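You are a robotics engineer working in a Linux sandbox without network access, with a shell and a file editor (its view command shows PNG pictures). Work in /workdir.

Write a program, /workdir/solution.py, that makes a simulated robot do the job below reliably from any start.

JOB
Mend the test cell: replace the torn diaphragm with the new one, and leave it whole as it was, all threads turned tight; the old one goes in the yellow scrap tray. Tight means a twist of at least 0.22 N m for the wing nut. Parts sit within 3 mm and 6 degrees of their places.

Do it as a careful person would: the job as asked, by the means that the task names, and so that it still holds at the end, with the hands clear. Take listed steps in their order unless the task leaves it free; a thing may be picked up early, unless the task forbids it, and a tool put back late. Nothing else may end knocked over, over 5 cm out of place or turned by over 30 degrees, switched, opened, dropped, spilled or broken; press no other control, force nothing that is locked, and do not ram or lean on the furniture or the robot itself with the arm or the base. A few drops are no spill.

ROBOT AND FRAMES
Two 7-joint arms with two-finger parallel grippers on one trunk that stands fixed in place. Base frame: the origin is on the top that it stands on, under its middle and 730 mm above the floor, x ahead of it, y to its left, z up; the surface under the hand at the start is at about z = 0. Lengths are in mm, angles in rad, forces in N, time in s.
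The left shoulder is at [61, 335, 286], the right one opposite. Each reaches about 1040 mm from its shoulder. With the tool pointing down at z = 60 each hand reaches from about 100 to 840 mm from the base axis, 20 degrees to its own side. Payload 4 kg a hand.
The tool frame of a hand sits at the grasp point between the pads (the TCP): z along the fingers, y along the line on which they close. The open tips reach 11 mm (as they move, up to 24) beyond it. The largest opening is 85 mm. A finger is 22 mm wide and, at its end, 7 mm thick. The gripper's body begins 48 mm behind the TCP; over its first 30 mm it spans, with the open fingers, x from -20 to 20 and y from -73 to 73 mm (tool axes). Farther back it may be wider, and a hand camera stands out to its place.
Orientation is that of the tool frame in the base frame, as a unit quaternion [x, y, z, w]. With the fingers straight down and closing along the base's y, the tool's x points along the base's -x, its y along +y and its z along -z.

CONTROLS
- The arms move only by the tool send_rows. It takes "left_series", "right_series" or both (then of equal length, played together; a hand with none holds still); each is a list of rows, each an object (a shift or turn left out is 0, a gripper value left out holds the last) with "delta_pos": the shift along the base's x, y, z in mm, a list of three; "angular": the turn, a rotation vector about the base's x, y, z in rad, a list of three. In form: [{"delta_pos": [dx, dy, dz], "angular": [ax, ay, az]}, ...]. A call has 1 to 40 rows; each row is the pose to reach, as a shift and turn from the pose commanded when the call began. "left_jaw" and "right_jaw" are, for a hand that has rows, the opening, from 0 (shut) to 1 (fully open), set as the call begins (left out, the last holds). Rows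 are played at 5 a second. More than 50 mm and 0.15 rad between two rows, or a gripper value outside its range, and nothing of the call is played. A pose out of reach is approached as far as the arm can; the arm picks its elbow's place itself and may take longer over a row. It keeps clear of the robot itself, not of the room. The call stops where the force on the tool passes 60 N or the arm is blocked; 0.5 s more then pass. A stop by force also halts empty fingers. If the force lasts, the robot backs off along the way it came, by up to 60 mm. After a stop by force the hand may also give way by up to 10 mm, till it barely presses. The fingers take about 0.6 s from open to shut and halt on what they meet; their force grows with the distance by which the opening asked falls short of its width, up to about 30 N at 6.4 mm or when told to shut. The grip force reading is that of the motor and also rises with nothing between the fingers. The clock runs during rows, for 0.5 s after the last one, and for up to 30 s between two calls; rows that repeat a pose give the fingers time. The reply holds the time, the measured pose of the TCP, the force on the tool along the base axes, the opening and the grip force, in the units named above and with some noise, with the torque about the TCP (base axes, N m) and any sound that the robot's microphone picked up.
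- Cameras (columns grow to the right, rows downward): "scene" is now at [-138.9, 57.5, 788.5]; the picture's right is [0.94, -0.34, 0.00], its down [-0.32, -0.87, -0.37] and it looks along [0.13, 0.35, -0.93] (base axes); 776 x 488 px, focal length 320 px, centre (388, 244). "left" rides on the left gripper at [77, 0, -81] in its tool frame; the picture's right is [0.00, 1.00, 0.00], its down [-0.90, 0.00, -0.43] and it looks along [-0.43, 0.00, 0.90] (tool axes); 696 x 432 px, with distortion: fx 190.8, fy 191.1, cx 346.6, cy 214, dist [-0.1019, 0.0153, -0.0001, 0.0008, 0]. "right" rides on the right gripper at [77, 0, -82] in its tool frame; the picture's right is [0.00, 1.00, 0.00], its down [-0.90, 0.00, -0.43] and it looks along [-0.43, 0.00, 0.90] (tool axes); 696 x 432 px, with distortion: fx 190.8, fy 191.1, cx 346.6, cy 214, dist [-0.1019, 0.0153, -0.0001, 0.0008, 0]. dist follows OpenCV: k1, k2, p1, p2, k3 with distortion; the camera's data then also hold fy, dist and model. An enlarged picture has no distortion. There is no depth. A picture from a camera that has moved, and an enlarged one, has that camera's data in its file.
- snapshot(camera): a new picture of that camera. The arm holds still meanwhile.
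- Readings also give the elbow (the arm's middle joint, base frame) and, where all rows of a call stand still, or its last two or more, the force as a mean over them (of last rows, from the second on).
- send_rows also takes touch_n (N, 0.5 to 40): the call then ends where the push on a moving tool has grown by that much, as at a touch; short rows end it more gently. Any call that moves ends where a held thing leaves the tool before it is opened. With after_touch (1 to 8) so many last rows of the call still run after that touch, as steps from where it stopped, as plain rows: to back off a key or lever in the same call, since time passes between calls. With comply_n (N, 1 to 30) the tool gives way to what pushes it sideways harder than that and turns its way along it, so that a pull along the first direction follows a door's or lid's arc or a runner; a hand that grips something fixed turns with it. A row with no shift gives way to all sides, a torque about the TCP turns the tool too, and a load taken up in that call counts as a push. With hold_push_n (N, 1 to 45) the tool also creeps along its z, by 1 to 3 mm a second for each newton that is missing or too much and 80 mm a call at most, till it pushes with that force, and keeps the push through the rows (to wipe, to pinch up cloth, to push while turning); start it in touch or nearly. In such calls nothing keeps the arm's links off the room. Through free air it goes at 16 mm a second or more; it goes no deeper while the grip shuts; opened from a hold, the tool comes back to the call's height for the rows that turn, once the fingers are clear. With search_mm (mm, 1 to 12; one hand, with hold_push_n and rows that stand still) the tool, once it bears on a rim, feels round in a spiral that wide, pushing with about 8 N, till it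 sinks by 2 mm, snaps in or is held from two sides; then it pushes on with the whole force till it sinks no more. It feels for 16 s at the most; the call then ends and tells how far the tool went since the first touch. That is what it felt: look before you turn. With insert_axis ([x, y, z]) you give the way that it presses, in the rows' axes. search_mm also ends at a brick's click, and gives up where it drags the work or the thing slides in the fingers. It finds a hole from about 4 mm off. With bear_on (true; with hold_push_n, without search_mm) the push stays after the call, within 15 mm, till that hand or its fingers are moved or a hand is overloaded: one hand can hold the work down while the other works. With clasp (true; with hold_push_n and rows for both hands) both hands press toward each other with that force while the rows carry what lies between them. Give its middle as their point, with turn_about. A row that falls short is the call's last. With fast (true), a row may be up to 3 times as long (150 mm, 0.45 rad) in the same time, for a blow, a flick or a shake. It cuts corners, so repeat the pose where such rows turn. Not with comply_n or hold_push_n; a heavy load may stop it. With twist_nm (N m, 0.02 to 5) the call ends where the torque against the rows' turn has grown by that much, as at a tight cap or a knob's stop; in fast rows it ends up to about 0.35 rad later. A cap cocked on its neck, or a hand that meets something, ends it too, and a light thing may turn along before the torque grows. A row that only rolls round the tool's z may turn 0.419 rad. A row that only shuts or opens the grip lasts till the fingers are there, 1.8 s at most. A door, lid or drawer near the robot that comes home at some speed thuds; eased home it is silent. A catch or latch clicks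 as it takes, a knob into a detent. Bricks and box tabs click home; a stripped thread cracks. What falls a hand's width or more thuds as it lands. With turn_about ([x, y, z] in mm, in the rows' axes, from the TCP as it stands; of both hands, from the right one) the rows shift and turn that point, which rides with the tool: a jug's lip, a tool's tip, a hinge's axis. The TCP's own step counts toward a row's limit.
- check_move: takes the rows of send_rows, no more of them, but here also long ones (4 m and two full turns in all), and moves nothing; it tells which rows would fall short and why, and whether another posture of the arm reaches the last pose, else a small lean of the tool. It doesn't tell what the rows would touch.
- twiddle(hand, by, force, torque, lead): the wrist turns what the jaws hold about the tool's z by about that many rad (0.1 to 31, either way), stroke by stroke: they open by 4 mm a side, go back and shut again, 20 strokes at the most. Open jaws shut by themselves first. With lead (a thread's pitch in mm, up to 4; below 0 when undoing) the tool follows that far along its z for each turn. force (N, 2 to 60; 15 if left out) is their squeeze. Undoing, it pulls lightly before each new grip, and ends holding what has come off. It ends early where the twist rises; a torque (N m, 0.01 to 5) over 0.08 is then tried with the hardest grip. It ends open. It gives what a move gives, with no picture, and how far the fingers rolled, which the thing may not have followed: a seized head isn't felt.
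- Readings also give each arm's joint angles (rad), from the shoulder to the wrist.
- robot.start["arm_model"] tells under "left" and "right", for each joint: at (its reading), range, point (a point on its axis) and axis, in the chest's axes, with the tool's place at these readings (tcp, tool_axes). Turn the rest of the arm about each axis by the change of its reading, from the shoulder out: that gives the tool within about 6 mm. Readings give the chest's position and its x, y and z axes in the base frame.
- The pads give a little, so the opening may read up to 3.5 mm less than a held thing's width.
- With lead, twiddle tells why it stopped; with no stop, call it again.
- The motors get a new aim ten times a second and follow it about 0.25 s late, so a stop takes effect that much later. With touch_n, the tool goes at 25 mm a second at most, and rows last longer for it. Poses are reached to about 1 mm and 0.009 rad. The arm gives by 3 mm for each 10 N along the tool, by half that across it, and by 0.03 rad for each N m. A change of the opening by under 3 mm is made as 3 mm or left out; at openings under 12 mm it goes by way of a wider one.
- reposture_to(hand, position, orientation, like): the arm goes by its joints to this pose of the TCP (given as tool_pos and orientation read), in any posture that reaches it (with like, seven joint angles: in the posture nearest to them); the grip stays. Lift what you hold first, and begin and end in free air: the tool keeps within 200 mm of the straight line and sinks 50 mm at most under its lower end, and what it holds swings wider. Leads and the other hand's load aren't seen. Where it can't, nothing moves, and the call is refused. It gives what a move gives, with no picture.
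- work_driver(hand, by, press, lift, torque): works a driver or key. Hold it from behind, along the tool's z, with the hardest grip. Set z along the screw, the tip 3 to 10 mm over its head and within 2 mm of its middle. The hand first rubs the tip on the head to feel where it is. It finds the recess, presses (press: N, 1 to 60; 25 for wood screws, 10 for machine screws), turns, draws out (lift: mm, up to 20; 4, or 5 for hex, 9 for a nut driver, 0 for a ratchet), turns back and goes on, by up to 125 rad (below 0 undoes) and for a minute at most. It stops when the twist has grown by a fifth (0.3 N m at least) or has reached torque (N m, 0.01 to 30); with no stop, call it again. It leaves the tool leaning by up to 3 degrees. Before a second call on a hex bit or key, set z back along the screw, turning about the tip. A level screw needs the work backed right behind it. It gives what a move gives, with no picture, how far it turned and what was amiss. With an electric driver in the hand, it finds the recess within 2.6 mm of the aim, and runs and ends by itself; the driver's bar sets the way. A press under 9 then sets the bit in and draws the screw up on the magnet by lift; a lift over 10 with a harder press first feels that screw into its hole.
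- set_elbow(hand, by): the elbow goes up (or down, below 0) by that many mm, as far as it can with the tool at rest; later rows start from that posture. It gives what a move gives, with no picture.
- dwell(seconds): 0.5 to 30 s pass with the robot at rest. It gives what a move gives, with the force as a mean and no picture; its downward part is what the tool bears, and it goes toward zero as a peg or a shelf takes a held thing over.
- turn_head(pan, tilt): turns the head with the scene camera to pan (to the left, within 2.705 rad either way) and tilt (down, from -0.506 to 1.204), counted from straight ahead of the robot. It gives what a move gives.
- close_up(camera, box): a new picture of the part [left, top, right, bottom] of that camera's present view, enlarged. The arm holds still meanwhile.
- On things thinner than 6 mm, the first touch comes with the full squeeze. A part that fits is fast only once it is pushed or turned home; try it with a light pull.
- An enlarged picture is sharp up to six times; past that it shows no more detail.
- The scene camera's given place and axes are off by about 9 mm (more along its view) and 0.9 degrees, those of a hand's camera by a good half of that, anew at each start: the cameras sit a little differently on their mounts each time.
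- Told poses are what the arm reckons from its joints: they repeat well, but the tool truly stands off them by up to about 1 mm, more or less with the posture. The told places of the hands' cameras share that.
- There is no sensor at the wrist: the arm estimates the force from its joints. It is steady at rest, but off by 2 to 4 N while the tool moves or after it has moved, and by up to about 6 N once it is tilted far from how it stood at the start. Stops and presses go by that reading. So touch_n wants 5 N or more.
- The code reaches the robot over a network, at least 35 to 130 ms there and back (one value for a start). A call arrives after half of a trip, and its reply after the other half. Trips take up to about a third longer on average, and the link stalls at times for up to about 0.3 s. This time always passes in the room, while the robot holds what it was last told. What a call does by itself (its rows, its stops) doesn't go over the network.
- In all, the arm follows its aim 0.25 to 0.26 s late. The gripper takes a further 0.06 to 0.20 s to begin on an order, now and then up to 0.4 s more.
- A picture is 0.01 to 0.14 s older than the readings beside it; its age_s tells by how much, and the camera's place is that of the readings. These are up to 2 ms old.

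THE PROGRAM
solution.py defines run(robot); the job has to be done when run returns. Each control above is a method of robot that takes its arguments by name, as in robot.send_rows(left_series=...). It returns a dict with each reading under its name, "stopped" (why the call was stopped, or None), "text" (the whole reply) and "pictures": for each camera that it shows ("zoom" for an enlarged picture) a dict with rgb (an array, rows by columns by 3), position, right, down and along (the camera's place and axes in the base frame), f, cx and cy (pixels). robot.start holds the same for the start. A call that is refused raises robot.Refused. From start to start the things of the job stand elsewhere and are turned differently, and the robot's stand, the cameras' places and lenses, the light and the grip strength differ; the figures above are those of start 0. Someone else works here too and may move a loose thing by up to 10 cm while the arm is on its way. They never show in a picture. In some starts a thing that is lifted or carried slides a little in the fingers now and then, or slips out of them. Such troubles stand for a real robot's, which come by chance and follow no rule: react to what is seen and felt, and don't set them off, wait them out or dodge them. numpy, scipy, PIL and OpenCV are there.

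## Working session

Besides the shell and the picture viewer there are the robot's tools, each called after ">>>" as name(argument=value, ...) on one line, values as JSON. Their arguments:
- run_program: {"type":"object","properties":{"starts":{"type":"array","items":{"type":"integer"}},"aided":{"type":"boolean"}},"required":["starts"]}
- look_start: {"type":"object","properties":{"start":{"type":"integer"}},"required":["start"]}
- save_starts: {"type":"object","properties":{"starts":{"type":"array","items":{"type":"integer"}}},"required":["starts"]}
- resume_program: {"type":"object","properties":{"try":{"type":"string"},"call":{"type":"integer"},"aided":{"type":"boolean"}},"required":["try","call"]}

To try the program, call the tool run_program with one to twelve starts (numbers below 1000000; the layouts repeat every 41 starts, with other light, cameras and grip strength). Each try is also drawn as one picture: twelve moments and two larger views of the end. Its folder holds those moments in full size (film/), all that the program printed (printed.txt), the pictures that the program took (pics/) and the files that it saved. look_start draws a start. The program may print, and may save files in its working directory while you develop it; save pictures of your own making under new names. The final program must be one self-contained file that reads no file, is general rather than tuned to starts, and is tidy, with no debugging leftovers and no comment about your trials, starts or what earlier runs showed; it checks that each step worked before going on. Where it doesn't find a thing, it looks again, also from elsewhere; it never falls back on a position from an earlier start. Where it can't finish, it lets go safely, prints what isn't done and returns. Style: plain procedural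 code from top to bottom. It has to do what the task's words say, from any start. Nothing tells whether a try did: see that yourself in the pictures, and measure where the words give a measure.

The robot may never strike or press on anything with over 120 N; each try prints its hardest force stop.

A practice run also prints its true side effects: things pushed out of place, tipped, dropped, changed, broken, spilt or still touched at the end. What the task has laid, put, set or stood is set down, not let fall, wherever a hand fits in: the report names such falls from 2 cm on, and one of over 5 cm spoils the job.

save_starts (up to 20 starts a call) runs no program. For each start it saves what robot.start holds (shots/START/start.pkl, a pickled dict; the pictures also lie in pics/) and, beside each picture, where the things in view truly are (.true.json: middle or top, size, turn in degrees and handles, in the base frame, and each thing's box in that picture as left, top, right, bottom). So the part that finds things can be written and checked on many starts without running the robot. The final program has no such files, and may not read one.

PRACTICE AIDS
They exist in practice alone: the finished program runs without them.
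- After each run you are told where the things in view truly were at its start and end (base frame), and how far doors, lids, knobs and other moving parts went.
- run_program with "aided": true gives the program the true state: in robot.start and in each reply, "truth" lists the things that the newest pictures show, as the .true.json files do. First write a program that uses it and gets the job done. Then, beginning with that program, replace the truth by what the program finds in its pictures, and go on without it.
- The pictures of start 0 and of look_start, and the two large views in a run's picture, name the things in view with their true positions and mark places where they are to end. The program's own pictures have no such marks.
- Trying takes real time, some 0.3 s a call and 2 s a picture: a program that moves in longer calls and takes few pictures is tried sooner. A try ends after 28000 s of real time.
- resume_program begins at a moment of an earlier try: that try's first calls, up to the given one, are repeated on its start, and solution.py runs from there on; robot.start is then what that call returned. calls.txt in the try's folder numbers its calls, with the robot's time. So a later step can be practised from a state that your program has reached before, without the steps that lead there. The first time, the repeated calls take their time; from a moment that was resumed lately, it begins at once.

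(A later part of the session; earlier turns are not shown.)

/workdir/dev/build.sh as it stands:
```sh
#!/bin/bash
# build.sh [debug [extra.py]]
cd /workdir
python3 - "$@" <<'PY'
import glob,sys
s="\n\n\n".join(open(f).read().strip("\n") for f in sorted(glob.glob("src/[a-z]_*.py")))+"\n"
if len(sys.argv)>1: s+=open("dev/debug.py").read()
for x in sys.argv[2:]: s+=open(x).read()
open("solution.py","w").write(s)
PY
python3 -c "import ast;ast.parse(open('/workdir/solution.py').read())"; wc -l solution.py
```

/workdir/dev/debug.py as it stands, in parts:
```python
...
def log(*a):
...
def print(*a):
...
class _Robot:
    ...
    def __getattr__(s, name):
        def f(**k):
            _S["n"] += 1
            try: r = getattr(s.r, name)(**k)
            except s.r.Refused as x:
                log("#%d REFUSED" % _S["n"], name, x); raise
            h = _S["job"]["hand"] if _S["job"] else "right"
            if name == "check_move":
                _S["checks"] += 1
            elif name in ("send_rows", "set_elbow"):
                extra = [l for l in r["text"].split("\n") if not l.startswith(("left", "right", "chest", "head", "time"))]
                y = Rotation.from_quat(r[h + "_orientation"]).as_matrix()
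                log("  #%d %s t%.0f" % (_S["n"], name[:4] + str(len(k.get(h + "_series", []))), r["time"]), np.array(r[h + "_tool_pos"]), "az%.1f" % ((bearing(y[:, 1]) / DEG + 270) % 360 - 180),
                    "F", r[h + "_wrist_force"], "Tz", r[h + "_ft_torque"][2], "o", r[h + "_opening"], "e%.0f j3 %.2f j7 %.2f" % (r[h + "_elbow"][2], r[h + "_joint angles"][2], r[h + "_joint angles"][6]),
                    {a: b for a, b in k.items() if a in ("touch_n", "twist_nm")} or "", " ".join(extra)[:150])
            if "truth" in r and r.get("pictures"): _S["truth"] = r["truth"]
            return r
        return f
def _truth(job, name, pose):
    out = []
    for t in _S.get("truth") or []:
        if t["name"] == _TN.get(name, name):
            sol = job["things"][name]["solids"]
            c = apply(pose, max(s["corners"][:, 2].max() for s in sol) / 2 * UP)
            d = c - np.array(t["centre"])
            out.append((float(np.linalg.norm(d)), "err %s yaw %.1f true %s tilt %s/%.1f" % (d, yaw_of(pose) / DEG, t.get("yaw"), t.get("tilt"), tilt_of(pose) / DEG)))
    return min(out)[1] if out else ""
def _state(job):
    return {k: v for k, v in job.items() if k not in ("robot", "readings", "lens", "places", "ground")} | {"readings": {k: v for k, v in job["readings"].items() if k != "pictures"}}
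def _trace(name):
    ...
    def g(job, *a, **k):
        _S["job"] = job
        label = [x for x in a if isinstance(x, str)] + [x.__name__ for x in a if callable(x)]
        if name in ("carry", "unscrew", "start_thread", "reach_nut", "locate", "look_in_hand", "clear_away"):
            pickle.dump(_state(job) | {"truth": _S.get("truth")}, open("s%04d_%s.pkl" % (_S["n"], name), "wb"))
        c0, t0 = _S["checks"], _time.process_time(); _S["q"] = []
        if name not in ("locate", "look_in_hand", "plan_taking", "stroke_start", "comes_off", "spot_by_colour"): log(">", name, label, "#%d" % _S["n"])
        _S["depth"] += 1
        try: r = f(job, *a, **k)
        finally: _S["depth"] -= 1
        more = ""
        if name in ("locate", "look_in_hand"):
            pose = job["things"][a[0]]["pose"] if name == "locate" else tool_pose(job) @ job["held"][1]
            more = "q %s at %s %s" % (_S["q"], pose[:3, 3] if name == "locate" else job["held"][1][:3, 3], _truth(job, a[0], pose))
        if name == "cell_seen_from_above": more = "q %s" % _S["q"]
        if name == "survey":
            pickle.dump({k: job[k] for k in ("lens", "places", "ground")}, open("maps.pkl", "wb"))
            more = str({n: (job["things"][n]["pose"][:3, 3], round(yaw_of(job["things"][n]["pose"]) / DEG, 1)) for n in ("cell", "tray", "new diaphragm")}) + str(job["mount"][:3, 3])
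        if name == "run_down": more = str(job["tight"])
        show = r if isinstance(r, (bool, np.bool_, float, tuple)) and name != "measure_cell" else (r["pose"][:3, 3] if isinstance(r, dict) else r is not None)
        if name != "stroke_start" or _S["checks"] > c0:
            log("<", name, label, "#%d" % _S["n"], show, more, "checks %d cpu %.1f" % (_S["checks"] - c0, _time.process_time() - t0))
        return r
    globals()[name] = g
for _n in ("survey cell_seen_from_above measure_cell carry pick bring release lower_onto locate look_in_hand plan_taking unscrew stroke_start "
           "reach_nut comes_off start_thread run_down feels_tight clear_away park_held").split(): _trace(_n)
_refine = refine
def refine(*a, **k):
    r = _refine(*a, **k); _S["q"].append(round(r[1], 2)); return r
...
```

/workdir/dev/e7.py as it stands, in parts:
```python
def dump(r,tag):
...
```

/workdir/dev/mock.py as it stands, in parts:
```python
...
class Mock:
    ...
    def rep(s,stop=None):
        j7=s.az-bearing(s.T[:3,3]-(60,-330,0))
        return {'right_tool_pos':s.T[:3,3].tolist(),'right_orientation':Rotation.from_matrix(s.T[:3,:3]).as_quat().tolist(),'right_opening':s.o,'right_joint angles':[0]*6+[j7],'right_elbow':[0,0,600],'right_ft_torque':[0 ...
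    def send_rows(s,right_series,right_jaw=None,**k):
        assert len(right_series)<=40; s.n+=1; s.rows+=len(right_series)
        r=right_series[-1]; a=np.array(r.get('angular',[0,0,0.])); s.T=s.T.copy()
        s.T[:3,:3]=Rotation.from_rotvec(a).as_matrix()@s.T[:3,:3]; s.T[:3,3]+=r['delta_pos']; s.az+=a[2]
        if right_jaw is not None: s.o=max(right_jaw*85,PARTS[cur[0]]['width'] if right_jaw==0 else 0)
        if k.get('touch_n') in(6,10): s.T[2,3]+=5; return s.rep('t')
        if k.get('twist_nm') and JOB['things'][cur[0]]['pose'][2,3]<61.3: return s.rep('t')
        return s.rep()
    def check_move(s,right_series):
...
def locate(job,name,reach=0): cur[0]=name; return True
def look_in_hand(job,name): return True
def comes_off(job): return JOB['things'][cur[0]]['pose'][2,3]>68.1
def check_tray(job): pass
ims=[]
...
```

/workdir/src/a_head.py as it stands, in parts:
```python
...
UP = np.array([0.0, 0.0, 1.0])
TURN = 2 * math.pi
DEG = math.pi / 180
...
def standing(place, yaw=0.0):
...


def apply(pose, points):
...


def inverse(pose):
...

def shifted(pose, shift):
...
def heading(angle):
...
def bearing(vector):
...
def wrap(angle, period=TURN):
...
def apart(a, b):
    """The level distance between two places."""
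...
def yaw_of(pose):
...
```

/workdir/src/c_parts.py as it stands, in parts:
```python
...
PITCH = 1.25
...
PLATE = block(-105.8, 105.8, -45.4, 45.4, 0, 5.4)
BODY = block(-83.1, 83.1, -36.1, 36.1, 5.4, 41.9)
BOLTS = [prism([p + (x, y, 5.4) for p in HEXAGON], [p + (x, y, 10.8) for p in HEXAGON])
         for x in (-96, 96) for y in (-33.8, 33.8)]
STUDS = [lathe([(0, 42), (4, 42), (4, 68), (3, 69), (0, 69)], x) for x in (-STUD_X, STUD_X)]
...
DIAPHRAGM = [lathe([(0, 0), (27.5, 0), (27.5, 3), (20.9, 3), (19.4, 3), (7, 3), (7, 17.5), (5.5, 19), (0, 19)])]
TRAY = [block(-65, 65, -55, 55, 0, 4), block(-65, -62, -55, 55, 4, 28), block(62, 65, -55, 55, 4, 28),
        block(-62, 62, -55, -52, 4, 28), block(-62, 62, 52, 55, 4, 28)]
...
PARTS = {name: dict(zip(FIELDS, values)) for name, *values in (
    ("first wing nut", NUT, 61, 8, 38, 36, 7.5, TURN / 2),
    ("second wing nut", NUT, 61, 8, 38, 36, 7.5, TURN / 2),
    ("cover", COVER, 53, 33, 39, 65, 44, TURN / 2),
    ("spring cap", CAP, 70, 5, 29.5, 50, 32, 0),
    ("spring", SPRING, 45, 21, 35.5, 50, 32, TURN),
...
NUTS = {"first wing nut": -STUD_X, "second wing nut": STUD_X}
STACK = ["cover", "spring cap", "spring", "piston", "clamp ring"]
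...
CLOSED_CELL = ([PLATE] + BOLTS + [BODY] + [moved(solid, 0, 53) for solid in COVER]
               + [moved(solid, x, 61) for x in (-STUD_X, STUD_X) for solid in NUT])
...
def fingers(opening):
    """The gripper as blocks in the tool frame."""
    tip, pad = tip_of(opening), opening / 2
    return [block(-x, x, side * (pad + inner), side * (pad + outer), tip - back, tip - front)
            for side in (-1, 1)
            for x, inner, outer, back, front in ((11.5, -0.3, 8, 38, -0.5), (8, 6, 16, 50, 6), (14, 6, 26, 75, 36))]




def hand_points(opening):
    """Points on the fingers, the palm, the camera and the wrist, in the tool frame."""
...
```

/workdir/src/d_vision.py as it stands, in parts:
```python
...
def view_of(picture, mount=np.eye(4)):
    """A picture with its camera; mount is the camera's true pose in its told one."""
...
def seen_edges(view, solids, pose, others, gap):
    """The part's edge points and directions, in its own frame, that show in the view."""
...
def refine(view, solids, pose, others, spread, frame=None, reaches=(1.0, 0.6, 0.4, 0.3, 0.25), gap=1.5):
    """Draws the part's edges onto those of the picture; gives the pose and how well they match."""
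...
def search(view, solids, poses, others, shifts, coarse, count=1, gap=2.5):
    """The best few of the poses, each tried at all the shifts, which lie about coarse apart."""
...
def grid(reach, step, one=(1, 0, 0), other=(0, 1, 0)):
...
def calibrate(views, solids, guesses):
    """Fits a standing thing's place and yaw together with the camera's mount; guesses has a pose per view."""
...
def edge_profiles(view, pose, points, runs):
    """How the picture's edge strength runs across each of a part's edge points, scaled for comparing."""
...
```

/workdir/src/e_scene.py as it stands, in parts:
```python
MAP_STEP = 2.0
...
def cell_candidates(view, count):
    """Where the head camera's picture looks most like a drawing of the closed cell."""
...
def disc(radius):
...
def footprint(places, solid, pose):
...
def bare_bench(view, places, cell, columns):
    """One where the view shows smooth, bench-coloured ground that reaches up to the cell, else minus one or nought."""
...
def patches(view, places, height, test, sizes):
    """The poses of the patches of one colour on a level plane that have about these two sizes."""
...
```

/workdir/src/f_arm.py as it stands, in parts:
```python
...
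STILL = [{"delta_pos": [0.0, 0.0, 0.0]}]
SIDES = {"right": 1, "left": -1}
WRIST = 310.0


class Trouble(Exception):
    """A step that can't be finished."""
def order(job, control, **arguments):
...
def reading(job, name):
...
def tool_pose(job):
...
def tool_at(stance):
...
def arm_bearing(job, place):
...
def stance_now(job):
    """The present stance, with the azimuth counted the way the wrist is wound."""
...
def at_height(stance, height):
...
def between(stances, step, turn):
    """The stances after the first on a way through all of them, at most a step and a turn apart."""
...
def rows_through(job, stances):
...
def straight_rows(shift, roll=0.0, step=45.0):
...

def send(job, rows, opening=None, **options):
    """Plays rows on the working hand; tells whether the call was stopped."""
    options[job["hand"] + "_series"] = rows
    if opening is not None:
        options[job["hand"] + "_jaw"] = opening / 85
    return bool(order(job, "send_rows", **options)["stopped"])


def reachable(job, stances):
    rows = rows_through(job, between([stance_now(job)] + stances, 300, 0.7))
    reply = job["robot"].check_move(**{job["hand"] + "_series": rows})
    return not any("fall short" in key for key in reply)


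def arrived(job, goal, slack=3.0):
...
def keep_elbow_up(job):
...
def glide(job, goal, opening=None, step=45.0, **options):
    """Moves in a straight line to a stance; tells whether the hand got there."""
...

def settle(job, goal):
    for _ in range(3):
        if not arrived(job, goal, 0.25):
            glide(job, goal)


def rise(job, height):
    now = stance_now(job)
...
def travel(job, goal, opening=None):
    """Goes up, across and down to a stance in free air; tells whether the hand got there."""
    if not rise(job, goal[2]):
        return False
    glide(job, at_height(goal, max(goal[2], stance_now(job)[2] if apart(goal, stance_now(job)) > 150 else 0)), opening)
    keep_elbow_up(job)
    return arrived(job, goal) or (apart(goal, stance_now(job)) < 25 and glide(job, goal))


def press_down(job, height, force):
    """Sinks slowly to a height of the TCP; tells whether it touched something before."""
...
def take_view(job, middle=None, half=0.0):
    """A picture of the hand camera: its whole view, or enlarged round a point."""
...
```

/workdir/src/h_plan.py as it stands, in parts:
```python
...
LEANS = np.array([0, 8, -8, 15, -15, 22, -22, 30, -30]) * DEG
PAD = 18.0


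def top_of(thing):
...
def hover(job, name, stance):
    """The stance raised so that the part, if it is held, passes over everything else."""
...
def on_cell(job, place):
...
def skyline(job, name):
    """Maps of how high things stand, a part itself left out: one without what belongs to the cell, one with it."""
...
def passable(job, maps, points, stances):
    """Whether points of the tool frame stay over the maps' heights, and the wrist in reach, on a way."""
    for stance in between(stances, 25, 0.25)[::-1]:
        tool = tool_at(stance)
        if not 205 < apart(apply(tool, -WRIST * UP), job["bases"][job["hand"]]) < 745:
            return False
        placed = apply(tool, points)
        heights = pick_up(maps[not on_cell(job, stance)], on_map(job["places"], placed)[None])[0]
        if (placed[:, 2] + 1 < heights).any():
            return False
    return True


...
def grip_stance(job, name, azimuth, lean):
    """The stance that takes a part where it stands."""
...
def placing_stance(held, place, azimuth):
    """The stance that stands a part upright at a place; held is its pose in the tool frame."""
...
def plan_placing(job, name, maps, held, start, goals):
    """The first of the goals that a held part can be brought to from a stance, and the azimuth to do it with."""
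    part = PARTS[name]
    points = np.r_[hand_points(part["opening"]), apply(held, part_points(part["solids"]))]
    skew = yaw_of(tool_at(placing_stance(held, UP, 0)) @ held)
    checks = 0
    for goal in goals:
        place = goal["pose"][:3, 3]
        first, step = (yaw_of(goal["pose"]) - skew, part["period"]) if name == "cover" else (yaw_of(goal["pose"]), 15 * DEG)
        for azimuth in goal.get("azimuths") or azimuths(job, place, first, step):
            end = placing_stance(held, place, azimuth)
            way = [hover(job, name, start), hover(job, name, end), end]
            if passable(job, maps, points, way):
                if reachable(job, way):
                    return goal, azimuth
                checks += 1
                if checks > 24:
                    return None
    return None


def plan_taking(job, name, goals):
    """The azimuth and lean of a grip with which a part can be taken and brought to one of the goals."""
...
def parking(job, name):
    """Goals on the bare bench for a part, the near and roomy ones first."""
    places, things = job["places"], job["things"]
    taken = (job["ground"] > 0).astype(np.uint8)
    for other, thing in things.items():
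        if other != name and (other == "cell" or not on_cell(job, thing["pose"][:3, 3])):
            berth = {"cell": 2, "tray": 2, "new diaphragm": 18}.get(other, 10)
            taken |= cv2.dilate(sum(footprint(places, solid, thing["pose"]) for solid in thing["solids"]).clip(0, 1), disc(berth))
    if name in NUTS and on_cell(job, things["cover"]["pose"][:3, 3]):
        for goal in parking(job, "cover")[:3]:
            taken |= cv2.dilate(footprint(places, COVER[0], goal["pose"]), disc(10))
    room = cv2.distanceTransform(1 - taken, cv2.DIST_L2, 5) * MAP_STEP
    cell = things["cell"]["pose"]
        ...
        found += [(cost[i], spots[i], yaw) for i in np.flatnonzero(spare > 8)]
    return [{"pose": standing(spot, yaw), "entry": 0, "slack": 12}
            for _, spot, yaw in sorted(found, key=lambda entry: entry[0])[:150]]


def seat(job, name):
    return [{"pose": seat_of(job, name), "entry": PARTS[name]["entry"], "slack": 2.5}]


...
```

```bash
cd /workdir; cp -r src src_016; python3 - <<'E'
import re
def sub(path, old, new, count=1):
    s=open(path).read()
    assert old in s, (path, old)
    open(path,'w').write(s.replace(old,new,count))

# ---- parts
sub('src/c_parts.py','''(14, 6, 26, 75, 36))]




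def hand_points''','''(14, 6, 26, 75, 36))]


def hand_points''')

# ---- arm
sub('src/f_arm.py','''WRIST = 310.0
''','''WRIST = 310.0
SHOULDER = 286.0
CLEAR = 150.0
''')
sub('src/f_arm.py','''def send(job, rows, opening=None, **options):
    """Plays rows on the working hand; tells whether the call was stopped."""
    options[job["hand"] + "_series"] = rows
    if opening is not None:
        options[job["hand"] + "_jaw"] = opening / 85
    return bool(order(job, "send_rows", **options)["stopped"])
''','''def follow_held(job):
    """Keeps track of the carried part; one that has left the fingers is thought to stand below."""
    name = job["held"]["name"]
    pose = tool_pose(job) @ job["held"]["pose"]
    if reading(job, "opening") < 3:
        print(f"The {name} has slipped out of the fingers.")
        pose = standing(pose[:3, 3] * (1, 1, 0), yaw_of(pose))
        job["held"] = None
    job["things"][name]["pose"] = pose


def send(job, rows, opening=None, **options):
    """Plays rows on the working hand; tells whether the call was stopped."""
    options[job["hand"] + "_series"] = rows
    if opening is not None:
        options[job["hand"] + "_jaw"] = min(1.0, opening / 85)
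    stopped = order(job, "send_rows", **options)["stopped"]
    if job["held"]:
        follow_held(job)
    return bool(stopped)
''')
sub('src/f_arm.py','''def settle(job, goal):
    for _ in range(3):
        if not arrived(job, goal, 0.25):
            glide(job, goal)


''','')
sub('src/f_arm.py','''    if not rise(job, goal[2]):
        return False
    glide(job, at_height(goal, max(goal[2], stance_now(job)[2] if apart(goal, stance_now(job)) > 150 else 0)), opening)
    keep_elbow_up(job)
    return arrived(job, goal) or (apart(goal, stance_now(job)) < 25 and glide(job, goal))

''','''    if not rise(job, min(goal[2], CLEAR)):
        return False
    glide(job, at_height(goal, max(goal[2], stance_now(job)[2] if apart(goal, stance_now(job)) > 150 else 0)), opening)
    keep_elbow_up(job)
    return arrived(job, goal) or (apart(goal, stance_now(job)) < 25 and glide(job, goal))


def feel_down(job, goal, heights):
    """Comes down by stages at these heights over a stance, which keeps the joints' play taken up.

    Tells whether nothing was in the way."""
    stages = [at_height(goal, goal[2] + height) for height in heights]
    glide(job, stages[0])
    return all(glide(job, stage, step=5, touch_n=12) or glide(job, stage, step=2, touch_n=12) for stage in stages[1:])

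''')
E
cat > src/g_survey.py <<'E'
# -------------------------------------------------------------- the survey

HIGH = 350.0
GOOD_FIT = 0.25


def stand_aside(job, hand, place):
    """Lifts the hand that isn't needed and swings it away from a place."""
    job["hand"] = hand
    rise(job, HIGH + 50)
    base, start = job["bases"][hand], stance_now(job)
    first, radius = arm_bearing(job, start), apart(start, base)
    swing = arm_bearing(job, place) - SIDES[hand] * 120 * DEG - first
    if swing * SIDES[hand] < 0:
        way = [np.r_[base + (radius + (500 - radius) * share) * heading(first + swing * share) + start[2] * UP,
                     start[3] + swing * share, 0] for share in np.linspace(0, 1, int(abs(swing) / 0.07) + 2)[1:]]
        send(job, rows_through(job, way[:40]))


def easy_azimuth(job, place):
    return arm_bearing(job, place) - SIDES[job["hand"]] * 35 * DEG


def cell_seen_from_above(job, guess):
    """Takes the better placed hand high over a guess; gives the cell's pose if it is there."""
    place = guess[:3, 3]
    idle, hand = sorted(SIDES, key=lambda name: -abs(apart(place, job["bases"][name]) - 480))
    job["hand"] = hand
    rise(job, HIGH)
    stand_aside(job, idle, place)
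    job["hand"] = hand
    yaw = easy_azimuth(job, place) + wrap(yaw_of(guess) - easy_azimuth(job, place), TURN / 2)
    stance = np.r_[place[:2], HIGH, yaw, 0]
    if not (reachable(job, [stance]) and travel(job, stance, 85)):
        return None
    take_view(job)
    view = take_view(job, place + 40 * UP, 170)
    poses = [standing(place, yaw + turn) for turn in np.arange(-15, 16, 2.5) * DEG]
    pose = search(view, CLOSED_CELL, poses, [], grid(54, 3), 3, gap=6)[0]
    pose, quality = refine(view, CLOSED_CELL, pose, [], [4, 4, 8, 0.01, 0.01, 0.05], reaches=(3, 2, 1.5, 1, 1), gap=3)
    return standing(pose[:3, 3] * (1, 1, 0), yaw_of(pose)) if quality > GOOD_FIT else None


def find_cell(job):
    pictures = job["robot"].start["pictures"]
    pan, tilt = job["readings"]["head pan, tilt"]
    for look in (None, (pan + 0.5, tilt), (pan - 0.5, tilt), (0.0, 0.9), (-pan, tilt)):
        if look:
            order(job, "turn_head", pan=float(np.clip(look[0], -2.7, 2.7)), tilt=min(look[1], 1.2))
            pictures = order(job, "snapshot", camera="scene")["pictures"]
        for score, guess in cell_candidates(view_of(pictures["scene"]), 3):
            pose = cell_seen_from_above(job, guess) if score > 0.45 else None
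            if pose is not None:
                return pose
    raise Trouble("the test cell was not found")


def measure_cell(job, guess):
    """Views the closed cell from several sides; gives its pose and wide views of the bench round it."""
    place = guess[:3, 3]
    yaw = easy_azimuth(job, place) + wrap(yaw_of(guess) - easy_azimuth(job, place))
    wide, close, guesses = [], [], []
    for along, height, roll in ((0, 240, 60), (60, 240, 0), (-60, 240, 0), (-20, 150, 0), (0, 150, -70),
                                (0, 150, -135), (0, 240, -135)):
        stance = np.r_[place + along * heading(yaw) + height * UP, yaw + SIDES[job["hand"]] * roll * DEG, 0]
        if reachable(job, [stance]) and travel(job, stance):
            wide.append(take_view(job))
            close.append(take_view(job, place + 40 * UP, 115))
            guesses.append(search(close[-1], CLOSED_CELL, [guess], [], grid(21, 1.5), 1.5, gap=5)[0])
    if len(close) < 3:
        raise Trouble("the hand can't view the cell from enough sides")
    pose, job["mount"], residual = calibrate(close, CLOSED_CELL, guesses)
    if residual > 0.9:
        raise Trouble("the cell doesn't look as it should")
    for view in wide:
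        view["pose"] = view["told"] @ job["mount"]
    return pose, wide


def columns(job):
    """The robot's own uprights, as (foot, radius)."""
    return [(base, 50) for base in job["bases"].values()] + [(np.zeros(3), 62)]


def map_ground(job):
    """Notes how high the unknown things may be that stand where the bench wasn't seen bare."""
    places = job["places"]
    known = sum(footprint(places, thing["solids"][0], thing["pose"]) for thing in job["things"].values())
    unknown = (~job["bare"] & (cv2.dilate(known, disc(14)) == 0)).astype(np.uint8)
    unknown = cv2.morphologyEx(unknown, cv2.MORPH_OPEN, disc(4))
    depth = cv2.distanceTransform(unknown, cv2.DIST_L2, 5) * MAP_STEP
    job["ground"] = unknown * np.minimum(12 + 2.5 * depth, 280).astype(np.float32)
    for foot, radius in columns(job):
        job["ground"][np.linalg.norm(places - foot, axis=2) < radius - 10] = 160


def spot_by_colour(job, name, views):
    """The pose of the tray or of a loose diaphragm, from the view that shows it best."""
    look = (24, is_yellow, (130, 110)) if name == "tray" else (3, is_red, (55, 55))
    found = [patch for view in views for patch in patches(view, job["places"], *look)]
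    taken = [thing["pose"][:3, 3] for other, thing in job["things"].items()
             if other != name and thing["solids"] is DIAPHRAGM and name != "tray"]
    found = [patch for patch in found if all(apart(patch[1][:3, 3], place) > 40 for place in taken)]
    return min(found, key=lambda patch: patch[0])[1] if found else None


def lookouts(job, place):
    """Goes to one high stance after the other, over a place and round the cell, and yields the view from each."""
    middle = job["things"]["cell"]["pose"][:3, 3]
    spots = [place * (1, 1, 0), middle] + [middle + 110 * heading(angle) for angle in np.arange(6) * TURN / 6]
    for spot in spots:
        for turn in (0, -60 * DEG):
            stance = np.r_[spot + 240 * UP, easy_azimuth(job, spot) + SIDES[job["hand"]] * turn, 0]
            way = [at_height(stance_now(job), max(CLEAR, stance_now(job)[2])), stance]
            if (passable(job, [job["ground"]] * 2, hand_points(85), way) and reachable(job, way)
                    and travel(job, stance)):
                yield take_view(job)
                break


def find_by_colour(job, name, views, place):
    """Notes where the tray or the new diaphragm stands, from views at hand or else from the lookouts."""
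    for some in itertools.chain([views], ([view] for view in lookouts(job, place))):
        pose = spot_by_colour(job, name, some)
        if pose is not None:
            job["things"][name] = {"solids": TRAY if name == "tray" else DIAPHRAGM, "pose": pose}
            return
    raise Trouble(f"the {name} was not found")


def seat_of(job, name):
    return job["things"]["cell"]["pose"] @ standing((NUTS.get(name, 0), 0, PARTS[name]["seat"]))


def survey(job):
    """Finds the cell, the bare bench, the tray and the new diaphragm."""
    cell, views = measure_cell(job, find_cell(job))
    job["things"]["cell"] = {"solids": [PLATE, BODY] + BOLTS + STUDS, "pose": cell}
    for name in list(NUTS) + STACK + ["torn diaphragm"]:
        job["things"][name] = {"solids": PARTS[name]["solids"], "pose": seat_of(job, name)}
    job["places"] = (cell[:3, 3] + grid(420, MAP_STEP)).reshape(421, 421, 3)
    job["bare"] = sum(bare_bench(view, job["places"], cell, columns(job)) for view in views) > 0
    map_ground(job)
    for name in ("tray", "new diaphragm"):
        find_by_colour(job, name, views, cell[:3, 3])
    map_ground(job)
E
python3 - <<'E'
def sub(path, old, new, count=1):
    s=open(path).read()
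    assert old in s, (path, old)
    open(path,'w').write(s.replace(old,new,count))
P='/workdir/src/h_plan.py'
sub(P,'''    for stance in between(stances, 25, 0.25)[::-1]:
        tool = tool_at(stance)
        if not 205 < apart(apply(tool, -WRIST * UP), job["bases"][job["hand"]]) < 745:
            return False
''','''    shoulder = job["bases"][job["hand"]] + SHOULDER * UP
    for stance in between(stances, 25, 0.25)[::-1]:
        tool = tool_at(stance)
        wrist = apply(tool, -WRIST * UP)
        if apart(wrist, shoulder) < 232 or np.linalg.norm(wrist - shoulder) > 712:
            return False
''')
sub(P,'''    checks = 0
    for goal in goals:''','''    checks = 0
    for goal in goals:''')
sub(P,'''                checks += 1
                if checks > 24:
                    return None
    return None
''','''                checks, misses = checks + 1, misses + 1
                if checks > 60:
                    return None
                if misses > 3 and len(goals) > 1:
                    break
    return None
''')
sub(P,'''        place = goal["pose"][:3, 3]
        first, step''','''        place, misses = goal["pose"][:3, 3], 0
        first, step''')
sub(P,'''    return [{"pose": standing(spot, yaw), "entry": 0, "slack": 12}
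            for _, spot, yaw in sorted(found, key=lambda entry: entry[0])[:150]]
''','''    chosen = []
    for _, spot, yaw in sorted(found, key=lambda entry: entry[0])[:1500]:
        if len(chosen) < 80 and all(apart(spot, at) > 18 or abs(yaw - turn) > 0.4 for at, turn in chosen):
            chosen.append((spot, yaw))
    return [{"pose": standing(spot, yaw), "entry": 0, "slack": 12} for spot, yaw in chosen]
''')
sub(P,'''"entry": PARTS[name]["entry"], "slack": 2.5}]''','''"entry": PARTS[name]["entry"], "slack": SNUG}]''')
sub(P,'''PAD = 18.0
''','''PAD = 18.0
SNUG = 2.5
''')
E
cat > src/i_handle.py <<'E'
# ------------------------------------------------------- finding and moving

def middle_of(job, name):
    thing = job["things"][name]
    corners = np.concatenate([solid["corners"] for solid in thing["solids"]])
    return apply(thing["pose"], corners[:, 2].max() / 2 * UP), np.linalg.norm(corners[:, :2], axis=1).max()


def neighbours(job, name):
    """The things that may hide some of a part, as (solids, pose)."""
    place = job["things"][name]["pose"][:3, 3]
    return [(thing["solids"], thing["pose"]) for other, thing in job["things"].items()
            if other != name and apart(thing["pose"][:3, 3], place) < 190]


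def turned_poses(name, pose, step):
    period = PARTS[name]["period"]
    return [pose @ standing((0, 0, 0), yaw) for yaw in (np.arange(-period / 2, period / 2, step) if period else [0.0])]


def locate(job, name, reach=9.0):
    """Measures a part close to where it is thought to stand; tells whether it is there."""
    thing, others = job["things"][name], neighbours(job, name)
    middle, radius = middle_of(job, name)
    view = take_view(job, middle, radius + reach + 12)
    poses = turned_poses(name, thing["pose"], {"cover": 3, "spring": 30}.get(name, 10) * DEG)
    if name == "cover":
        poses = poses[len(poses) // 2 - 3:len(poses) // 2 + 4]
    spread = [2, 2, 0, 0, 0, 0.1 * bool(PARTS[name]["period"])]
    fits = [refine(view, thing["solids"], pose, others, spread)
            for pose in search(view, thing["solids"], poses, others, grid(reach, 0.75), 0.75, count=3, gap=1.5)]
    pose, quality = max(fits, key=lambda fit: fit[1], default=(None, 0))
    if quality > GOOD_FIT:
        thing["pose"] = pose
    return quality > GOOD_FIT


def whereabouts(job, name):
    """Yields poses that a part which isn't where it was thought to be may have."""
    thing = job["things"][name]
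    last = thing["pose"]
    yield last
    for view in lookouts(job, last[:3, 3]):
        if thing["solids"] is DIAPHRAGM:
            poses = [spot_by_colour(job, name, [view])]
        else:
            view = take_view(job, last[:3, 3] * (1, 1, 0), 170)
            poses = search(view, thing["solids"], turned_poses(name, standing(last[:3, 3] * (1, 1, 0)), 10 * DEG), [],
                           grid(150, 2), 2, count=4)
        others = [other["pose"][:3, 3] for key, other in job["things"].items() if key != name]
        yield from (pose for pose in poses if pose is not None and all(apart(pose[:3, 3], at) > 25 for at in others))


def over_cell(job, name):
    """Brings the hand back over the middle of the cell."""
    place = job["things"]["cell"]["pose"][:3, 3]
    goal = hover(job, name, np.r_[place, easy_azimuth(job, place), stance_now(job)[4]])
    rise(job, goal[2])
    glide(job, goal)


def come_over(job, name, goals_of):
    """Brings the open hand over a part that it has seen there; gives the stance that takes it."""
    thing = job["things"][name]
    for pose in itertools.islice(whereabouts(job, name), 16):
        thing["pose"] = pose
        for _ in range(3):
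            grip = plan_taking(job, name, goals_of(job, name))
            if grip is None and not on_cell(job, stance_now(job)):
                over_cell(job, name)
                grip = plan_taking(job, name, goals_of(job, name))
            if grip is None:
                break
            planned = grip_stance(job, name, *grip)
            if not (travel(job, hover(job, name, planned), PARTS[name]["opening"]) and locate(job, name)):
                break
            turn = wrap(yaw_of(thing["pose"]) - grip[0], TURN / 2) if name in NUTS else 0.0
            stance = grip_stance(job, name, grip[0] + turn, grip[1])
            if apart(stance, planned) < 4 and abs(turn) < 0.2:
                return stance
    raise Trouble(f"the {name} was not found within reach")


def note_grip(job, name):
    """Notes how a part sits between the jaws that have just shut on it, and how it looks there."""
    thing, tool = job["things"][name], tool_pose(job)
    thing["pose"] = shifted(thing["pose"], -apply(inverse(tool), thing["pose"][:3, 3])[1] * tool[:3, 1])
    middle, radius = middle_of(job, name)
    view = take_view(job, middle, min(radius, 40) + 14)
    edges = seen_edges(view, thing["solids"], thing["pose"], neighbours(job, name), 1.0)
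    job["held"] = {"name": name, "pose": inverse(tool) @ thing["pose"], "edges": edges,
                   "look": edge_profiles(view, thing["pose"], *edges)}


def measure_sag(job):
    """Looks how far the held part has slid down in the fingers."""
    held = job["held"]
    middle, radius = middle_of(job, held["name"])
    view, pose = take_view(job, middle, min(radius, 40) + 14), tool_pose(job) @ held["pose"]
    poses = [shifted(pose, -sag * UP) for sag in np.arange(-2, 14, 0.25)]
    likeness = [edge_profiles(view, each, *held["edges"]) @ held["look"] for each in poses]
    if max(likeness) > 0.3:
        held["pose"] = inverse(tool_pose(job)) @ poses[np.argmax(likeness)]
    return max(likeness)


def pick(job, name, goals_of):
    """Takes a part and lifts it clear; tells whether it came."""
    stance = come_over(job, name, goals_of)
    if feel_down(job, stance, (30, 20, 0)):
        send(job, STILL * 3, 0)
    if -4.5 < reading(job, "opening") - PARTS[name]["width"] < 2.5:
        note_grip(job, name)
    else:
        send(job, STILL * 2, PARTS[name]["opening"])
    rise(job, hover(job, name, stance)[2])
    return job["held"] is not None


def lower_onto(job, goal, azimuth):
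    """Feels the held part down onto a goal, if need be at spots round it; tells whether it got all the way."""
    rings = ((0, 1), (0.8, 6), (1.7, 8)) if goal["slack"] == SNUG else ((0, 1),)
    for shift in [radius * heading(azimuth + i * TURN / count) for radius, count in rings for i in range(count)]:
        measure_sag(job)
        stance = placing_stance(job["held"]["pose"], goal["pose"][:3, 3] + shift, azimuth)
        ready = at_height(stance, stance[2] + goal["entry"] + 6)
        if not feel_down(job, ready, (14, 7, 0)):
            return False
        for force, most in ((6, 1.6), (10, 1.6 if goal["slack"] == SNUG else 8)):
            press_down(job, stance[2] - 6, force)
            gap = stance_now(job)[2] - stance[2]
            if not job["held"] or gap < most:
                return job["held"] is not None and gap > -3
        rise(job, ready[2] + 14)
        if not job["held"]:
            break
    return False


def tray_has_moved(job):
    """Looks once more where the tray stands."""
    before = job["things"]["tray"]["pose"][:3, 3]
    find_by_colour(job, "tray", [take_view(job)], before)
    return apart(job["things"]["tray"]["pose"][:3, 3], before) > 10


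def bring(job, name, goals_of):
    """Carries the held part to one of its goals and down onto it, still gripped; gives that goal."""
    goals = goals_of(job, name)
    for _ in range(4):
        plan = plan_placing(job, name, skyline(job, name), job["held"]["pose"], stance_now(job), goals)
        if plan is None and not on_cell(job, stance_now(job)):
            over_cell(job, name)
        elif plan is None:
            return None
        else:
            goal, azimuth = plan
            above = hover(job, name, placing_stance(job["held"]["pose"], goal["pose"][:3, 3], azimuth))
            if travel(job, above) and goals_of is in_tray and tray_has_moved(job):
                goals = goals_of(job, name)
            elif job["held"] and travel(job, above) and job["held"] and lower_onto(job, goal, azimuth):
                return goal
            elif len(goals) > 1:
                goals = [other for other in goals if apart(other["pose"][:3, 3], goal["pose"][:3, 3]) > 12]
            else:
                goals = []
            rise(job, above[2])
        if not (job["held"] and goals):
            break
    return None


def release(job, name, goal):
    """Lets a part go on its goal and draws the hand up; tells whether the part is then seen there."""
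    thing, stance = job["things"][name], stance_now(job)
    job["held"] = None
    send(job, STILL * 3, PARTS[name]["opening"])
    thing["pose"] = standing((*thing["pose"][:2, 3], goal["pose"][2, 3]), yaw_of(thing["pose"]))
    rise(job, hover(job, name, stance)[2])
    return locate(job, name) and apart(thing["pose"][:3, 3], goal["pose"][:3, 3]) < goal["slack"]


def park_held(job):
    """Sets whatever is held down on the bench."""
    if job["held"]:
        name = job["held"]["name"]
        goal = bring(job, name, parking)
        if goal:
            release(job, name, goal)


def carry(job, name, goals_of):
    """Moves a part onto one of its goals."""
    for _ in range(6):
        if job["held"] or pick(job, name, goals_of):
            goal = bring(job, name, goals_of)
            if goal and release(job, name, goal):
                return
            park_held(job)
    raise Trouble(f"the {name} could not be set in place")
E
cat > src/j_nuts.py <<'E'
# ----------------------------------------------------------- the wing nuts

STUD_TIP = 68.0
ROLL_OPENING = 46
PRIED = 8.65
AMPLE_TWIST = 0.36


def stroke_start(job, name):
    """The lower end of half a turn of azimuths that the hand can roll through over a nut's stud."""
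    if name not in job["strokes"]:
        place = apply(seat_of(job, name), PARTS[name]["grip"] * UP)
        maps, points = skyline(job, name), hand_points(ROLL_OPENING)
        for turn in np.array([-20, -40, 0, -60, -80, -100, 20, 40]) * DEG * SIDES[job["hand"]]:
            low = arm_bearing(job, place) + turn - TURN / 4
            ends = [np.r_[place, azimuth, 0] for azimuth in (low - 0.25, low + TURN / 2 + 0.25)]
            over = [at_height(end, CLEAR + 5) for end in ends]
            way = [over[0], ends[0], ends[1], ends[0], ends[1], over[1], over[0]]
            if passable(job, maps, points, way) and reachable(job, way):
                job["strokes"][name] = low
                break
        else:
            raise Trouble(f"the hand can't turn the {name}")
    return job["strokes"][name]


def reach_nut(job, name):
    """Brings the open jaws round the wings of a nut on its stud."""
    low = stroke_start(job, name)
    over = hover(job, name, grip_stance(job, name, low + TURN / 4, 0))
    for turn in (0, -0.8, 0.8, 0):
        if travel(job, over + (0, 0, 0, turn, 0), PARTS[name]["opening"]) and locate(job, name, 3):
            thing = job["things"][name]
            thing["pose"][:2, 3] = seat_of(job, name)[:2, 3]
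            stance = grip_stance(job, name, low + (yaw_of(thing["pose"]) - low) % (TURN / 2), 0)
            if travel(job, at_height(stance, over[2])) and feel_down(job, stance, (30, 20, 0)):
                return
    raise Trouble(f"the {name} was not found on its stud")


def turn_nut(job, name, angle, sink=0.0, **options):
    """Shuts the jaws on the wings and rolls them along the thread; tells whether the roll was stopped."""
    thing, before = job["things"][name], stance_now(job)[3]
    rows = straight_rows((PITCH * angle / TURN - sink) * UP, angle)
    if reading(job, "opening") > 20:
        rows = STILL * 3 + rows
    stopped = send(job, rows + (rows[-1:] * 2 if abs(angle) < 0.2 else []), 0, **options)
    turned = stance_now(job)[3] - before
    thing["pose"] = standing(thing["pose"][:3, 3] + PITCH * turned / TURN * UP, before + turned)
    if not 4 < reading(job, "opening") < 30:
        raise Trouble(f"the jaws missed the wings of the {name}")
    return stopped or abs(turned - angle) > 0.1


def roll_back(job, name, azimuth):
    """Opens the jaws and rolls them to the next grip on the wings."""
    goal = grip_stance(job, name, azimuth, 0)
    for wait in (2, 0):
        change = goal - stance_now(job)
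        if wait or not arrived(job, goal, 2.0):
            send(job, STILL * wait + straight_rows(change[:3], change[3]), ROLL_OPENING)
    if reading(job, "elbow")[2] < 440:
        keep_elbow_up(job)
    if not (arrived(job, goal) or glide(job, goal)):
        raise Trouble(f"the hand can't roll over the {name}")


def comes_off(job):
    """Pulls lightly on the gripped nut; tells whether it follows, and else takes the pull back."""
    before = stance_now(job)[2]
    send(job, straight_rows(4 * UP, step=2) + straight_rows(4 * UP))
    if stance_now(job)[2] > before + 2.6:
        return True
    send(job, straight_rows(-4 * UP))
    return False


def unscrew(job, name):
    """Turns a nut off its stud and lifts it."""
    reach_nut(job, name)
    low, thing = stroke_start(job, name), job["things"][name]
    for _ in range(24):
        turn_nut(job, name, max(low + TURN / 2 - stance_now(job)[3], 0.05))
        in_hand = inverse(tool_pose(job)) @ thing["pose"]
        if thing["pose"][2, 3] > STUD_TIP - 1.5 and comes_off(job):
            thing["pose"] = tool_pose(job) @ in_hand
            note_grip(job, name)
            rise(job, hover(job, name, stance_now(job))[2])
            return
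        roll_back(job, name, stance_now(job)[3] - TURN / 2)
    raise Trouble(f"the {name} doesn't come off")


def on_stud(job, name):
    pose = shifted(seat_of(job, name), (STUD_TIP - PARTS[name]["seat"]) * UP)
    return [{"pose": pose, "entry": 1, "slack": SNUG, "azimuths": [stroke_start(job, name) + TURN / 2]}]


def start_thread(job, name):
    """Sets a nut on its stud and turns it till a pull shows that the thread has taken."""
    for _ in range(6):
        if (job["held"] or pick(job, name, on_stud)) and bring(job, name, on_stud):
            held, job["held"] = job["held"], None
            job["things"][name]["pose"] = on_stud(job, name)[0]["pose"]
            turn_nut(job, name, stroke_start(job, name) - stance_now(job)[3], sink=1.5, twist_nm=0.5)
            if not comes_off(job):
                return
            job["held"] = held
        park_held(job)
    raise Trouble(f"the {name} doesn't take the thread")


def feels_tight(job, name):
    """Turns the gripped nut on in small steps while the twist grows; tells whether it then was ample.

    The twist is what the reading drops by as the jaws let go."""
    for _ in range(8):
        twist = reading(job, "ft_torque")[2]
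        if twist > 0.6 or reading(job, "opening") > PRIED:
            send(job, STILL * 3, PARTS[name]["opening"])
            return twist - reading(job, "ft_torque")[2] > AMPLE_TWIST
        if stance_now(job)[3] < stroke_start(job, name) - 0.1:
            break
        turn_nut(job, name, -0.1)
    return False


def run_down(job, name, height=0.0):
    """Turns a started nut down till it is tight or its foot is at a height, and lets it go."""
    thing, low = job["things"][name], stroke_start(job, name)
    for _ in range(36):
        angle = (height - thing["pose"][2, 3]) / PITCH * TURN
        if angle > -0.1:
            break
        if stance_now(job)[3] < low + 0.15:
            roll_back(job, name, stance_now(job)[3] + TURN / 2)
        stopped = turn_nut(job, name, max(low - stance_now(job)[3], angle), twist_nm=0.45)
        if (stopped or reading(job, "opening") > PRIED) and feels_tight(job, name):
            break
    else:
        raise Trouble(f"the {name} doesn't come tight")
    send(job, STILL * 3, PARTS[name]["opening"])
    rise(job, hover(job, name, stance_now(job))[2])
    if thing["pose"][2, 3] > PARTS[name]["seat"] + 2.2:
        raise Trouble(f"the {name} binds before it is home")
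E
cat > src/k_job.py <<'E'
# ----------------------------------------------------------------- the job

def open_cell(job):
    for name in NUTS:
        unscrew(job, name)
        carry(job, name, parking)
    for name in STACK:
        carry(job, name, parking)


def scrap_torn(job):
    carry(job, "torn diaphragm", in_tray)


def fit_new(job):
    carry(job, "new diaphragm", seat)


def close_cell(job):
    for name in reversed(STACK):
        carry(job, name, seat)


def tighten_nuts(job):
    """Runs the first nut just home, so that the cover stays level, then tightens the second, the first and the second."""
    first, second = NUTS
    for name, height in ((first, PARTS[first]["seat"]), (second, 0.0)):
        start_thread(job, name)
        run_down(job, name, height)
    for name in (first, second):
        reach_nut(job, name)
        run_down(job, name)
        if not locate(job, name, 3):
            raise Trouble(f"the {name} doesn't sit on the cover")


def clear_away(job):
    """Sets down what is still held, lets go and lifts the hand away."""
    park_held(job)
    while job["held"] and stance_now(job)[2] > 25 and not press_down(job, 20, 8):
        pass
    job["held"] = None
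    send(job, STILL * 3, reading(job, "opening") + 20)
    rise(job, 220)


def run(robot):
    start = robot.start
    job = {"robot": robot, "readings": dict(start), "hand": "right", "mount": np.eye(4), "things": {},
           "held": None, "strokes": {},
           "bases": {hand: np.array([*start["arm_model"][hand]["point"][0][:2], 0.0]) for hand in SIDES}}
    steps = [("find the things", survey), ("open the cell", open_cell),
             ("put the torn diaphragm in the tray", scrap_torn), ("fit the new diaphragm", fit_new),
             ("put the cell together", close_cell), ("tighten the wing nuts", tighten_nuts)]
    try:
        while steps:
            steps[0][1](job)
            steps.pop(0)
        print("The test cell is mended and the torn diaphragm lies in the tray.")
    except (Trouble, robot.Refused) as trouble:
        print(f"Stopped: {trouble}. Not done: {'; '.join(what for what, _ in steps)}.")
    try:
        clear_away(job)
    except (Trouble, robot.Refused) as trouble:
        print(f"The hand could not be cleared away: {trouble}.")
E
```

```text
(no output)
```

```bash
cd /workdir; python3 - <<'E'
def sub(path, old, new, count=1):
    s=open(path).read()
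    assert old in s, (path, old)
    open(path,'w').write(s.replace(old,new,count))
s=open('src/i_handle.py').read()
a=s.index('def bring('); b=s.index('def release(')
s=s[:a]+'''def bring(job, name, goals_of):
    """Carries the held part to one of its goals and down onto it, still gripped; gives that goal."""
    goals = goals_of(job, name)
    for _ in range(5):
        if not (job["held"] and goals):
            break
        plan = plan_placing(job, name, skyline(job, name), job["held"]["pose"], stance_now(job), goals)
        if plan is None and on_cell(job, stance_now(job)):
            break
        if plan is None:
            over_cell(job, name)
            continue
        goal, azimuth = plan
        above = hover(job, name, placing_stance(job["held"]["pose"], goal["pose"][:3, 3], azimuth))
        there = travel(job, above)
        if there and goals_of is in_tray and (tray_has_moved(job) or not arrived(job, above)):
            goals = goals_of(job, name)
            continue
        if there and job["held"] and lower_onto(job, goal, azimuth):
            return goal
        rise(job, above[2])
        goals = [other for other in goals if apart(other["pose"][:3, 3], goal["pose"][:3, 3]) > 12]
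    return None


'''+s[b:]
open('src/i_handle.py','w').write(s)
sub('src/i_handle.py','''        if there and goals_of is in_tray and (tray_has_moved(job) or not arrived(job, above)):
            goals = goals_of(job, name)
            continue
        if there and job["held"] and lower_onto(job, goal, azimuth):
''','''        if there and goals_of is in_tray:
            if tray_has_moved(job):
                goals = goals_of(job, name)
                continue
            there = arrived(job, above) or travel(job, above)
        if there and job["held"] and lower_onto(job, goal, azimuth):
''')
sub('src/j_nuts.py','way = [over[0], ends[0], ends[1], ends[0], ends[1], over[1], over[0]]','way = [over[0], ends[0], ends[1], over[1], over[0]]')
sub('src/f_arm.py','''    reply = job["robot"].check_move(**{job["hand"] + "_series": rows})
    return not any("fall short" in key for key in reply)
''','''    try:
        return not any("fall short" in key for key in job["robot"].check_move(**{job["hand"] + "_series": rows}))
    except job["robot"].Refused:
        return False
''')

# debug
sub('dev/debug.py','''                _S["checks"] += 1
''','''                _S["checks"] += 1
                if "fall short" in r["text"] and _S["job"]:
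                    rr = k[h + "_series"][-1]; tp = tool_pose(_S["job"])
                    y = Rotation.from_rotvec(rr["angular"]).as_matrix() @ tp[:3, :3]
                    log("  #%d CHK" % _S["n"], len(k[h + "_series"]), tp[:3, 3] + rr["delta_pos"], "az%.0f lean%.0f" % ((bearing(y[:, 1]) / DEG + 270) % 360 - 180, math.acos(-y[2, 2] * .99999) / DEG), r["text"].replace("\\n", " ")[:230])
''')
sub('dev/debug.py','''            if "truth" in r and r.get("pictures"): _S["truth"] = r["truth"]
''','''            if "truth" in r and r.get("pictures"):
                _S["truth"] = r["truth"]
                seen = _S.setdefault("seen", {})
                for nm in {t["name"] for t in r["truth"] if "centre" in t}:
                    now = [t for t in r["truth"] if t["name"] == nm and "centre" in t]
                    for t in now:
                        old = seen.setdefault(nm, [])
                        if not any(np.linalg.norm(np.subtract(t["centre"], o["centre"])) < 4 and abs(t["tilt"] - o["tilt"]) < 5 for o in old):
                            if old and np.linalg.norm(np.subtract(t["centre"], r[h + "_tool_pos"])) > 45 or t["tilt"] > 4:
                                log("  #%d TRUTH" % _S["n"], nm, t["centre"], "yaw", t["yaw"], "tilt", t["tilt"])
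                            old.append(t)
''')
sub('dev/debug.py','''"reach_nut", "locate", "look_in_hand", "clear_away"):''','''"reach_nut", "locate", "measure_sag", "clear_away"):''')
sub('dev/debug.py','''("locate", "look_in_hand", "plan_taking",''','''("locate", "measure_sag", "tray_has_moved", "plan_taking",''')
sub('dev/debug.py','''        if name in ("locate", "look_in_hand"):
            pose = job["things"][a[0]]["pose"] if name == "locate" else tool_pose(job) @ job["held"][1]
            more = "q %s at %s %s" % (_S["q"], pose[:3, 3] if name == "locate" else job["held"][1][:3, 3], _truth(job, a[0], pose))
''','''        if name == "locate":
            pose = job["things"][a[0]]["pose"]
            more = "q %s at %s %s" % (_S["q"], pose[:3, 3], _truth(job, a[0], pose))
        if name == "measure_sag":
            more = "%s in hand %s %s" % (job["held"]["name"], job["held"]["pose"][:3, 3], _truth(job, job["held"]["name"], tool_pose(job) @ job["held"]["pose"]))
        if name == "tray_has_moved": more = str(job["things"]["tray"]["pose"][:3, 3])
        if name == "lower_onto" and job["held"]: more = "off goal %s" % (job["things"][job["held"]["name"]]["pose"][:3, 3] - a[0]["pose"][:3, 3])
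        if name in ("locate", "measure_sag", "note_grip"):
            v = dict(_S["view"], slopes={}); v["rgb"] = cv2.imencode(".jpg", v["rgb"], [1, 95])[1]
            pickle.dump({"view": v, "state": _state(job), "truth": _S.get("truth"), "args": a}, open("v%04d_%s.pkl" % (_S["n"], name), "wb"))
''')
sub('dev/debug.py','''        if name == "run_down": more = str(job["tight"])
''','''        if name == "run_down": more = "z %.2f" % job["things"][a[0]]["pose"][2, 3]
''')
sub('dev/debug.py','locate look_in_hand plan_taking','locate measure_sag note_grip tray_has_moved over_cell plan_taking')
sub('dev/debug.py','''"comes_off", "spot_by_colour"):''','''"comes_off", "note_grip"):''')
sub('dev/debug.py','''("locate", "measure_sag", "tray_has_moved", "plan_taking",''','''("locate", "measure_sag", "tray_has_moved", "plan_taking",''')
sub('dev/debug.py','''_refine = refine
''','''_take_view = take_view
def take_view(*a):
    _S["view"] = _take_view(*a); return _S["view"]
_refine = refine
''')
sub('dev/debug.py','''("carry", "unscrew", "start_thread", "reach_nut", "locate", "measure_sag", "clear_away")''','''("carry", "unscrew", "start_thread", "reach_nut", "clear_away")''')
sub('dev/debug.py','''if k not in ("robot", "readings", "lens", "places", "ground")}''','''if k not in ("robot", "readings", "lens", "places", "ground", "bare")}''')
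sub('dev/debug.py','''("lens", "places", "ground")}, open''','''("lens", "places", "ground", "bare")}, open''')
sub('dev/debug.py','''if k != "pictures"}}''','''if k not in ("pictures", "arm_model")}}''')

sub('dev/mock.py','''def look_in_hand(job,name): return True
''','''def measure_sag(job): return 1
def note_grip(job,name): job['held']={'name':name,'pose':inverse(tool_pose(job))@job['things'][name]['pose']}
''')
sub('dev/mock.py','def check_tray(job): pass','def tray_has_moved(job): return False')
sub('dev/mock.py',"s.T[2,3]+=5","s.T[2,3]+=6")
sub('dev/mock.py',"'right_ft_torque':[0,0,1]","'right_ft_torque':[0,0,1*(s.o<20)]")
E
cat dev/off.py | head -30; python3 dev/mock.py
```

```text
import pickle,json,glob,sys,time,os
from PIL import Image
for f in sorted(glob.glob('/workdir/src/[a-z]_*.py')): exec(compile(open(f).read(),f,'exec'))
np.set_printoptions(precision=2,suppress=True,linewidth=170)
def loadpic(png):
    d=json.load(open(png[:-4]+'.json')); d={k:(np.array(v) if isinstance(v,list) else v) for k,v in d.items()}
    d['rgb']=np.array(Image.open(png).convert('RGB')); return d
def draw(view,items,k=1,gap=1.0):
    im=cv2.resize(view['rgb'],None,fx=k,fy=k,interpolation=cv2.INTER_CUBIC)
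    for it in items:
        P,T=seen_edges(view,it[0],it[1],it[2] if len(it)>2 else [],gap)
        for q in project(view,apply(it[1],P)): cv2.circle(im,tuple(np.round(((q+.5)*k-.5)*16).astype(int)),10,(0,255,0),-1,cv2.LINE_AA,4)
    return im
def sheet(ims,cols,sc=1.0,out='/workdir/pics/m.png'):
    ims=[cv2.resize(i,None,fx=sc,fy=sc,interpolation=cv2.INTER_AREA) for i in ims]
    h=max(i.shape[0] for i in ims); w=max(i.shape[1] for i in ims)
    W=np.zeros((h*((len(ims)+cols-1)//cols),w*cols,3),np.uint8)
    for n,i in enumerate(ims): W[h*(n//cols):h*(n//cols)+i.shape[0],w*(n%cols):w*(n%cols)+i.shape[1]]=i
    Image.fromarray(W).save(out)
import builtins
def fit_dims(build,d,free,items,reaches=(1,.7,.5,.4,.3),gap=1.5,posefree=(1,1,0,0,0,1),prior=2.0):
    """items: list of [view,pose,others]; fits dims + per-item pose"""
    G=globals(); d=dict(d)
    def outl(dd,eye,tape):
        it=iter(tape) if tape else None
        def myint(x):
            if it is not None: return next(it)
            tape.append(builtins.int(x)); return tape[-1]
        sol=build(dd); G['int']=myint
        try: L=[outline(s,eye,gap) for s in sol]
The test cell is mended and the torn diaphragm lies in the tray.
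2 331 71 1874 8.4
The test cell is mended and the torn diaphragm lies in the tray.
3 335 110 1883 5.6
The test cell is mended and the torn diaphragm lies in the tray.
4 334 86 1839 6.4
The test cell is mended and the torn diaphragm lies in the tray.
7 333 52 1821 5.6
The test cell is mended and the torn diaphragm lies in the tray.
10 337 70 1916 7.1
The test cell is mended and the torn diaphragm lies in the tray.
11 333 49 1827 5.5
The test cell is mended and the torn diaphragm lies in the tray.
12 335 91 1896 6.6
The test cell is mended and the torn diaphragm lies in the tray.
15 334 59 1875 6.0
The test cell is mended and the torn diaphragm lies in the tray.
16 335 51 1850 6.8
The test cell is mended and the torn diaphragm lies in the tray.
17 337 53 1948 6.4
The test cell is mended and the torn diaphragm lies in the tray.
35 338 118 1965 7.2
The test cell is mended and the torn diaphragm lies in the tray.
39 335 51 1863 6.3
```

```bash
cd /workdir; dev/build.sh debug
```

```text
1555 solution.py
```

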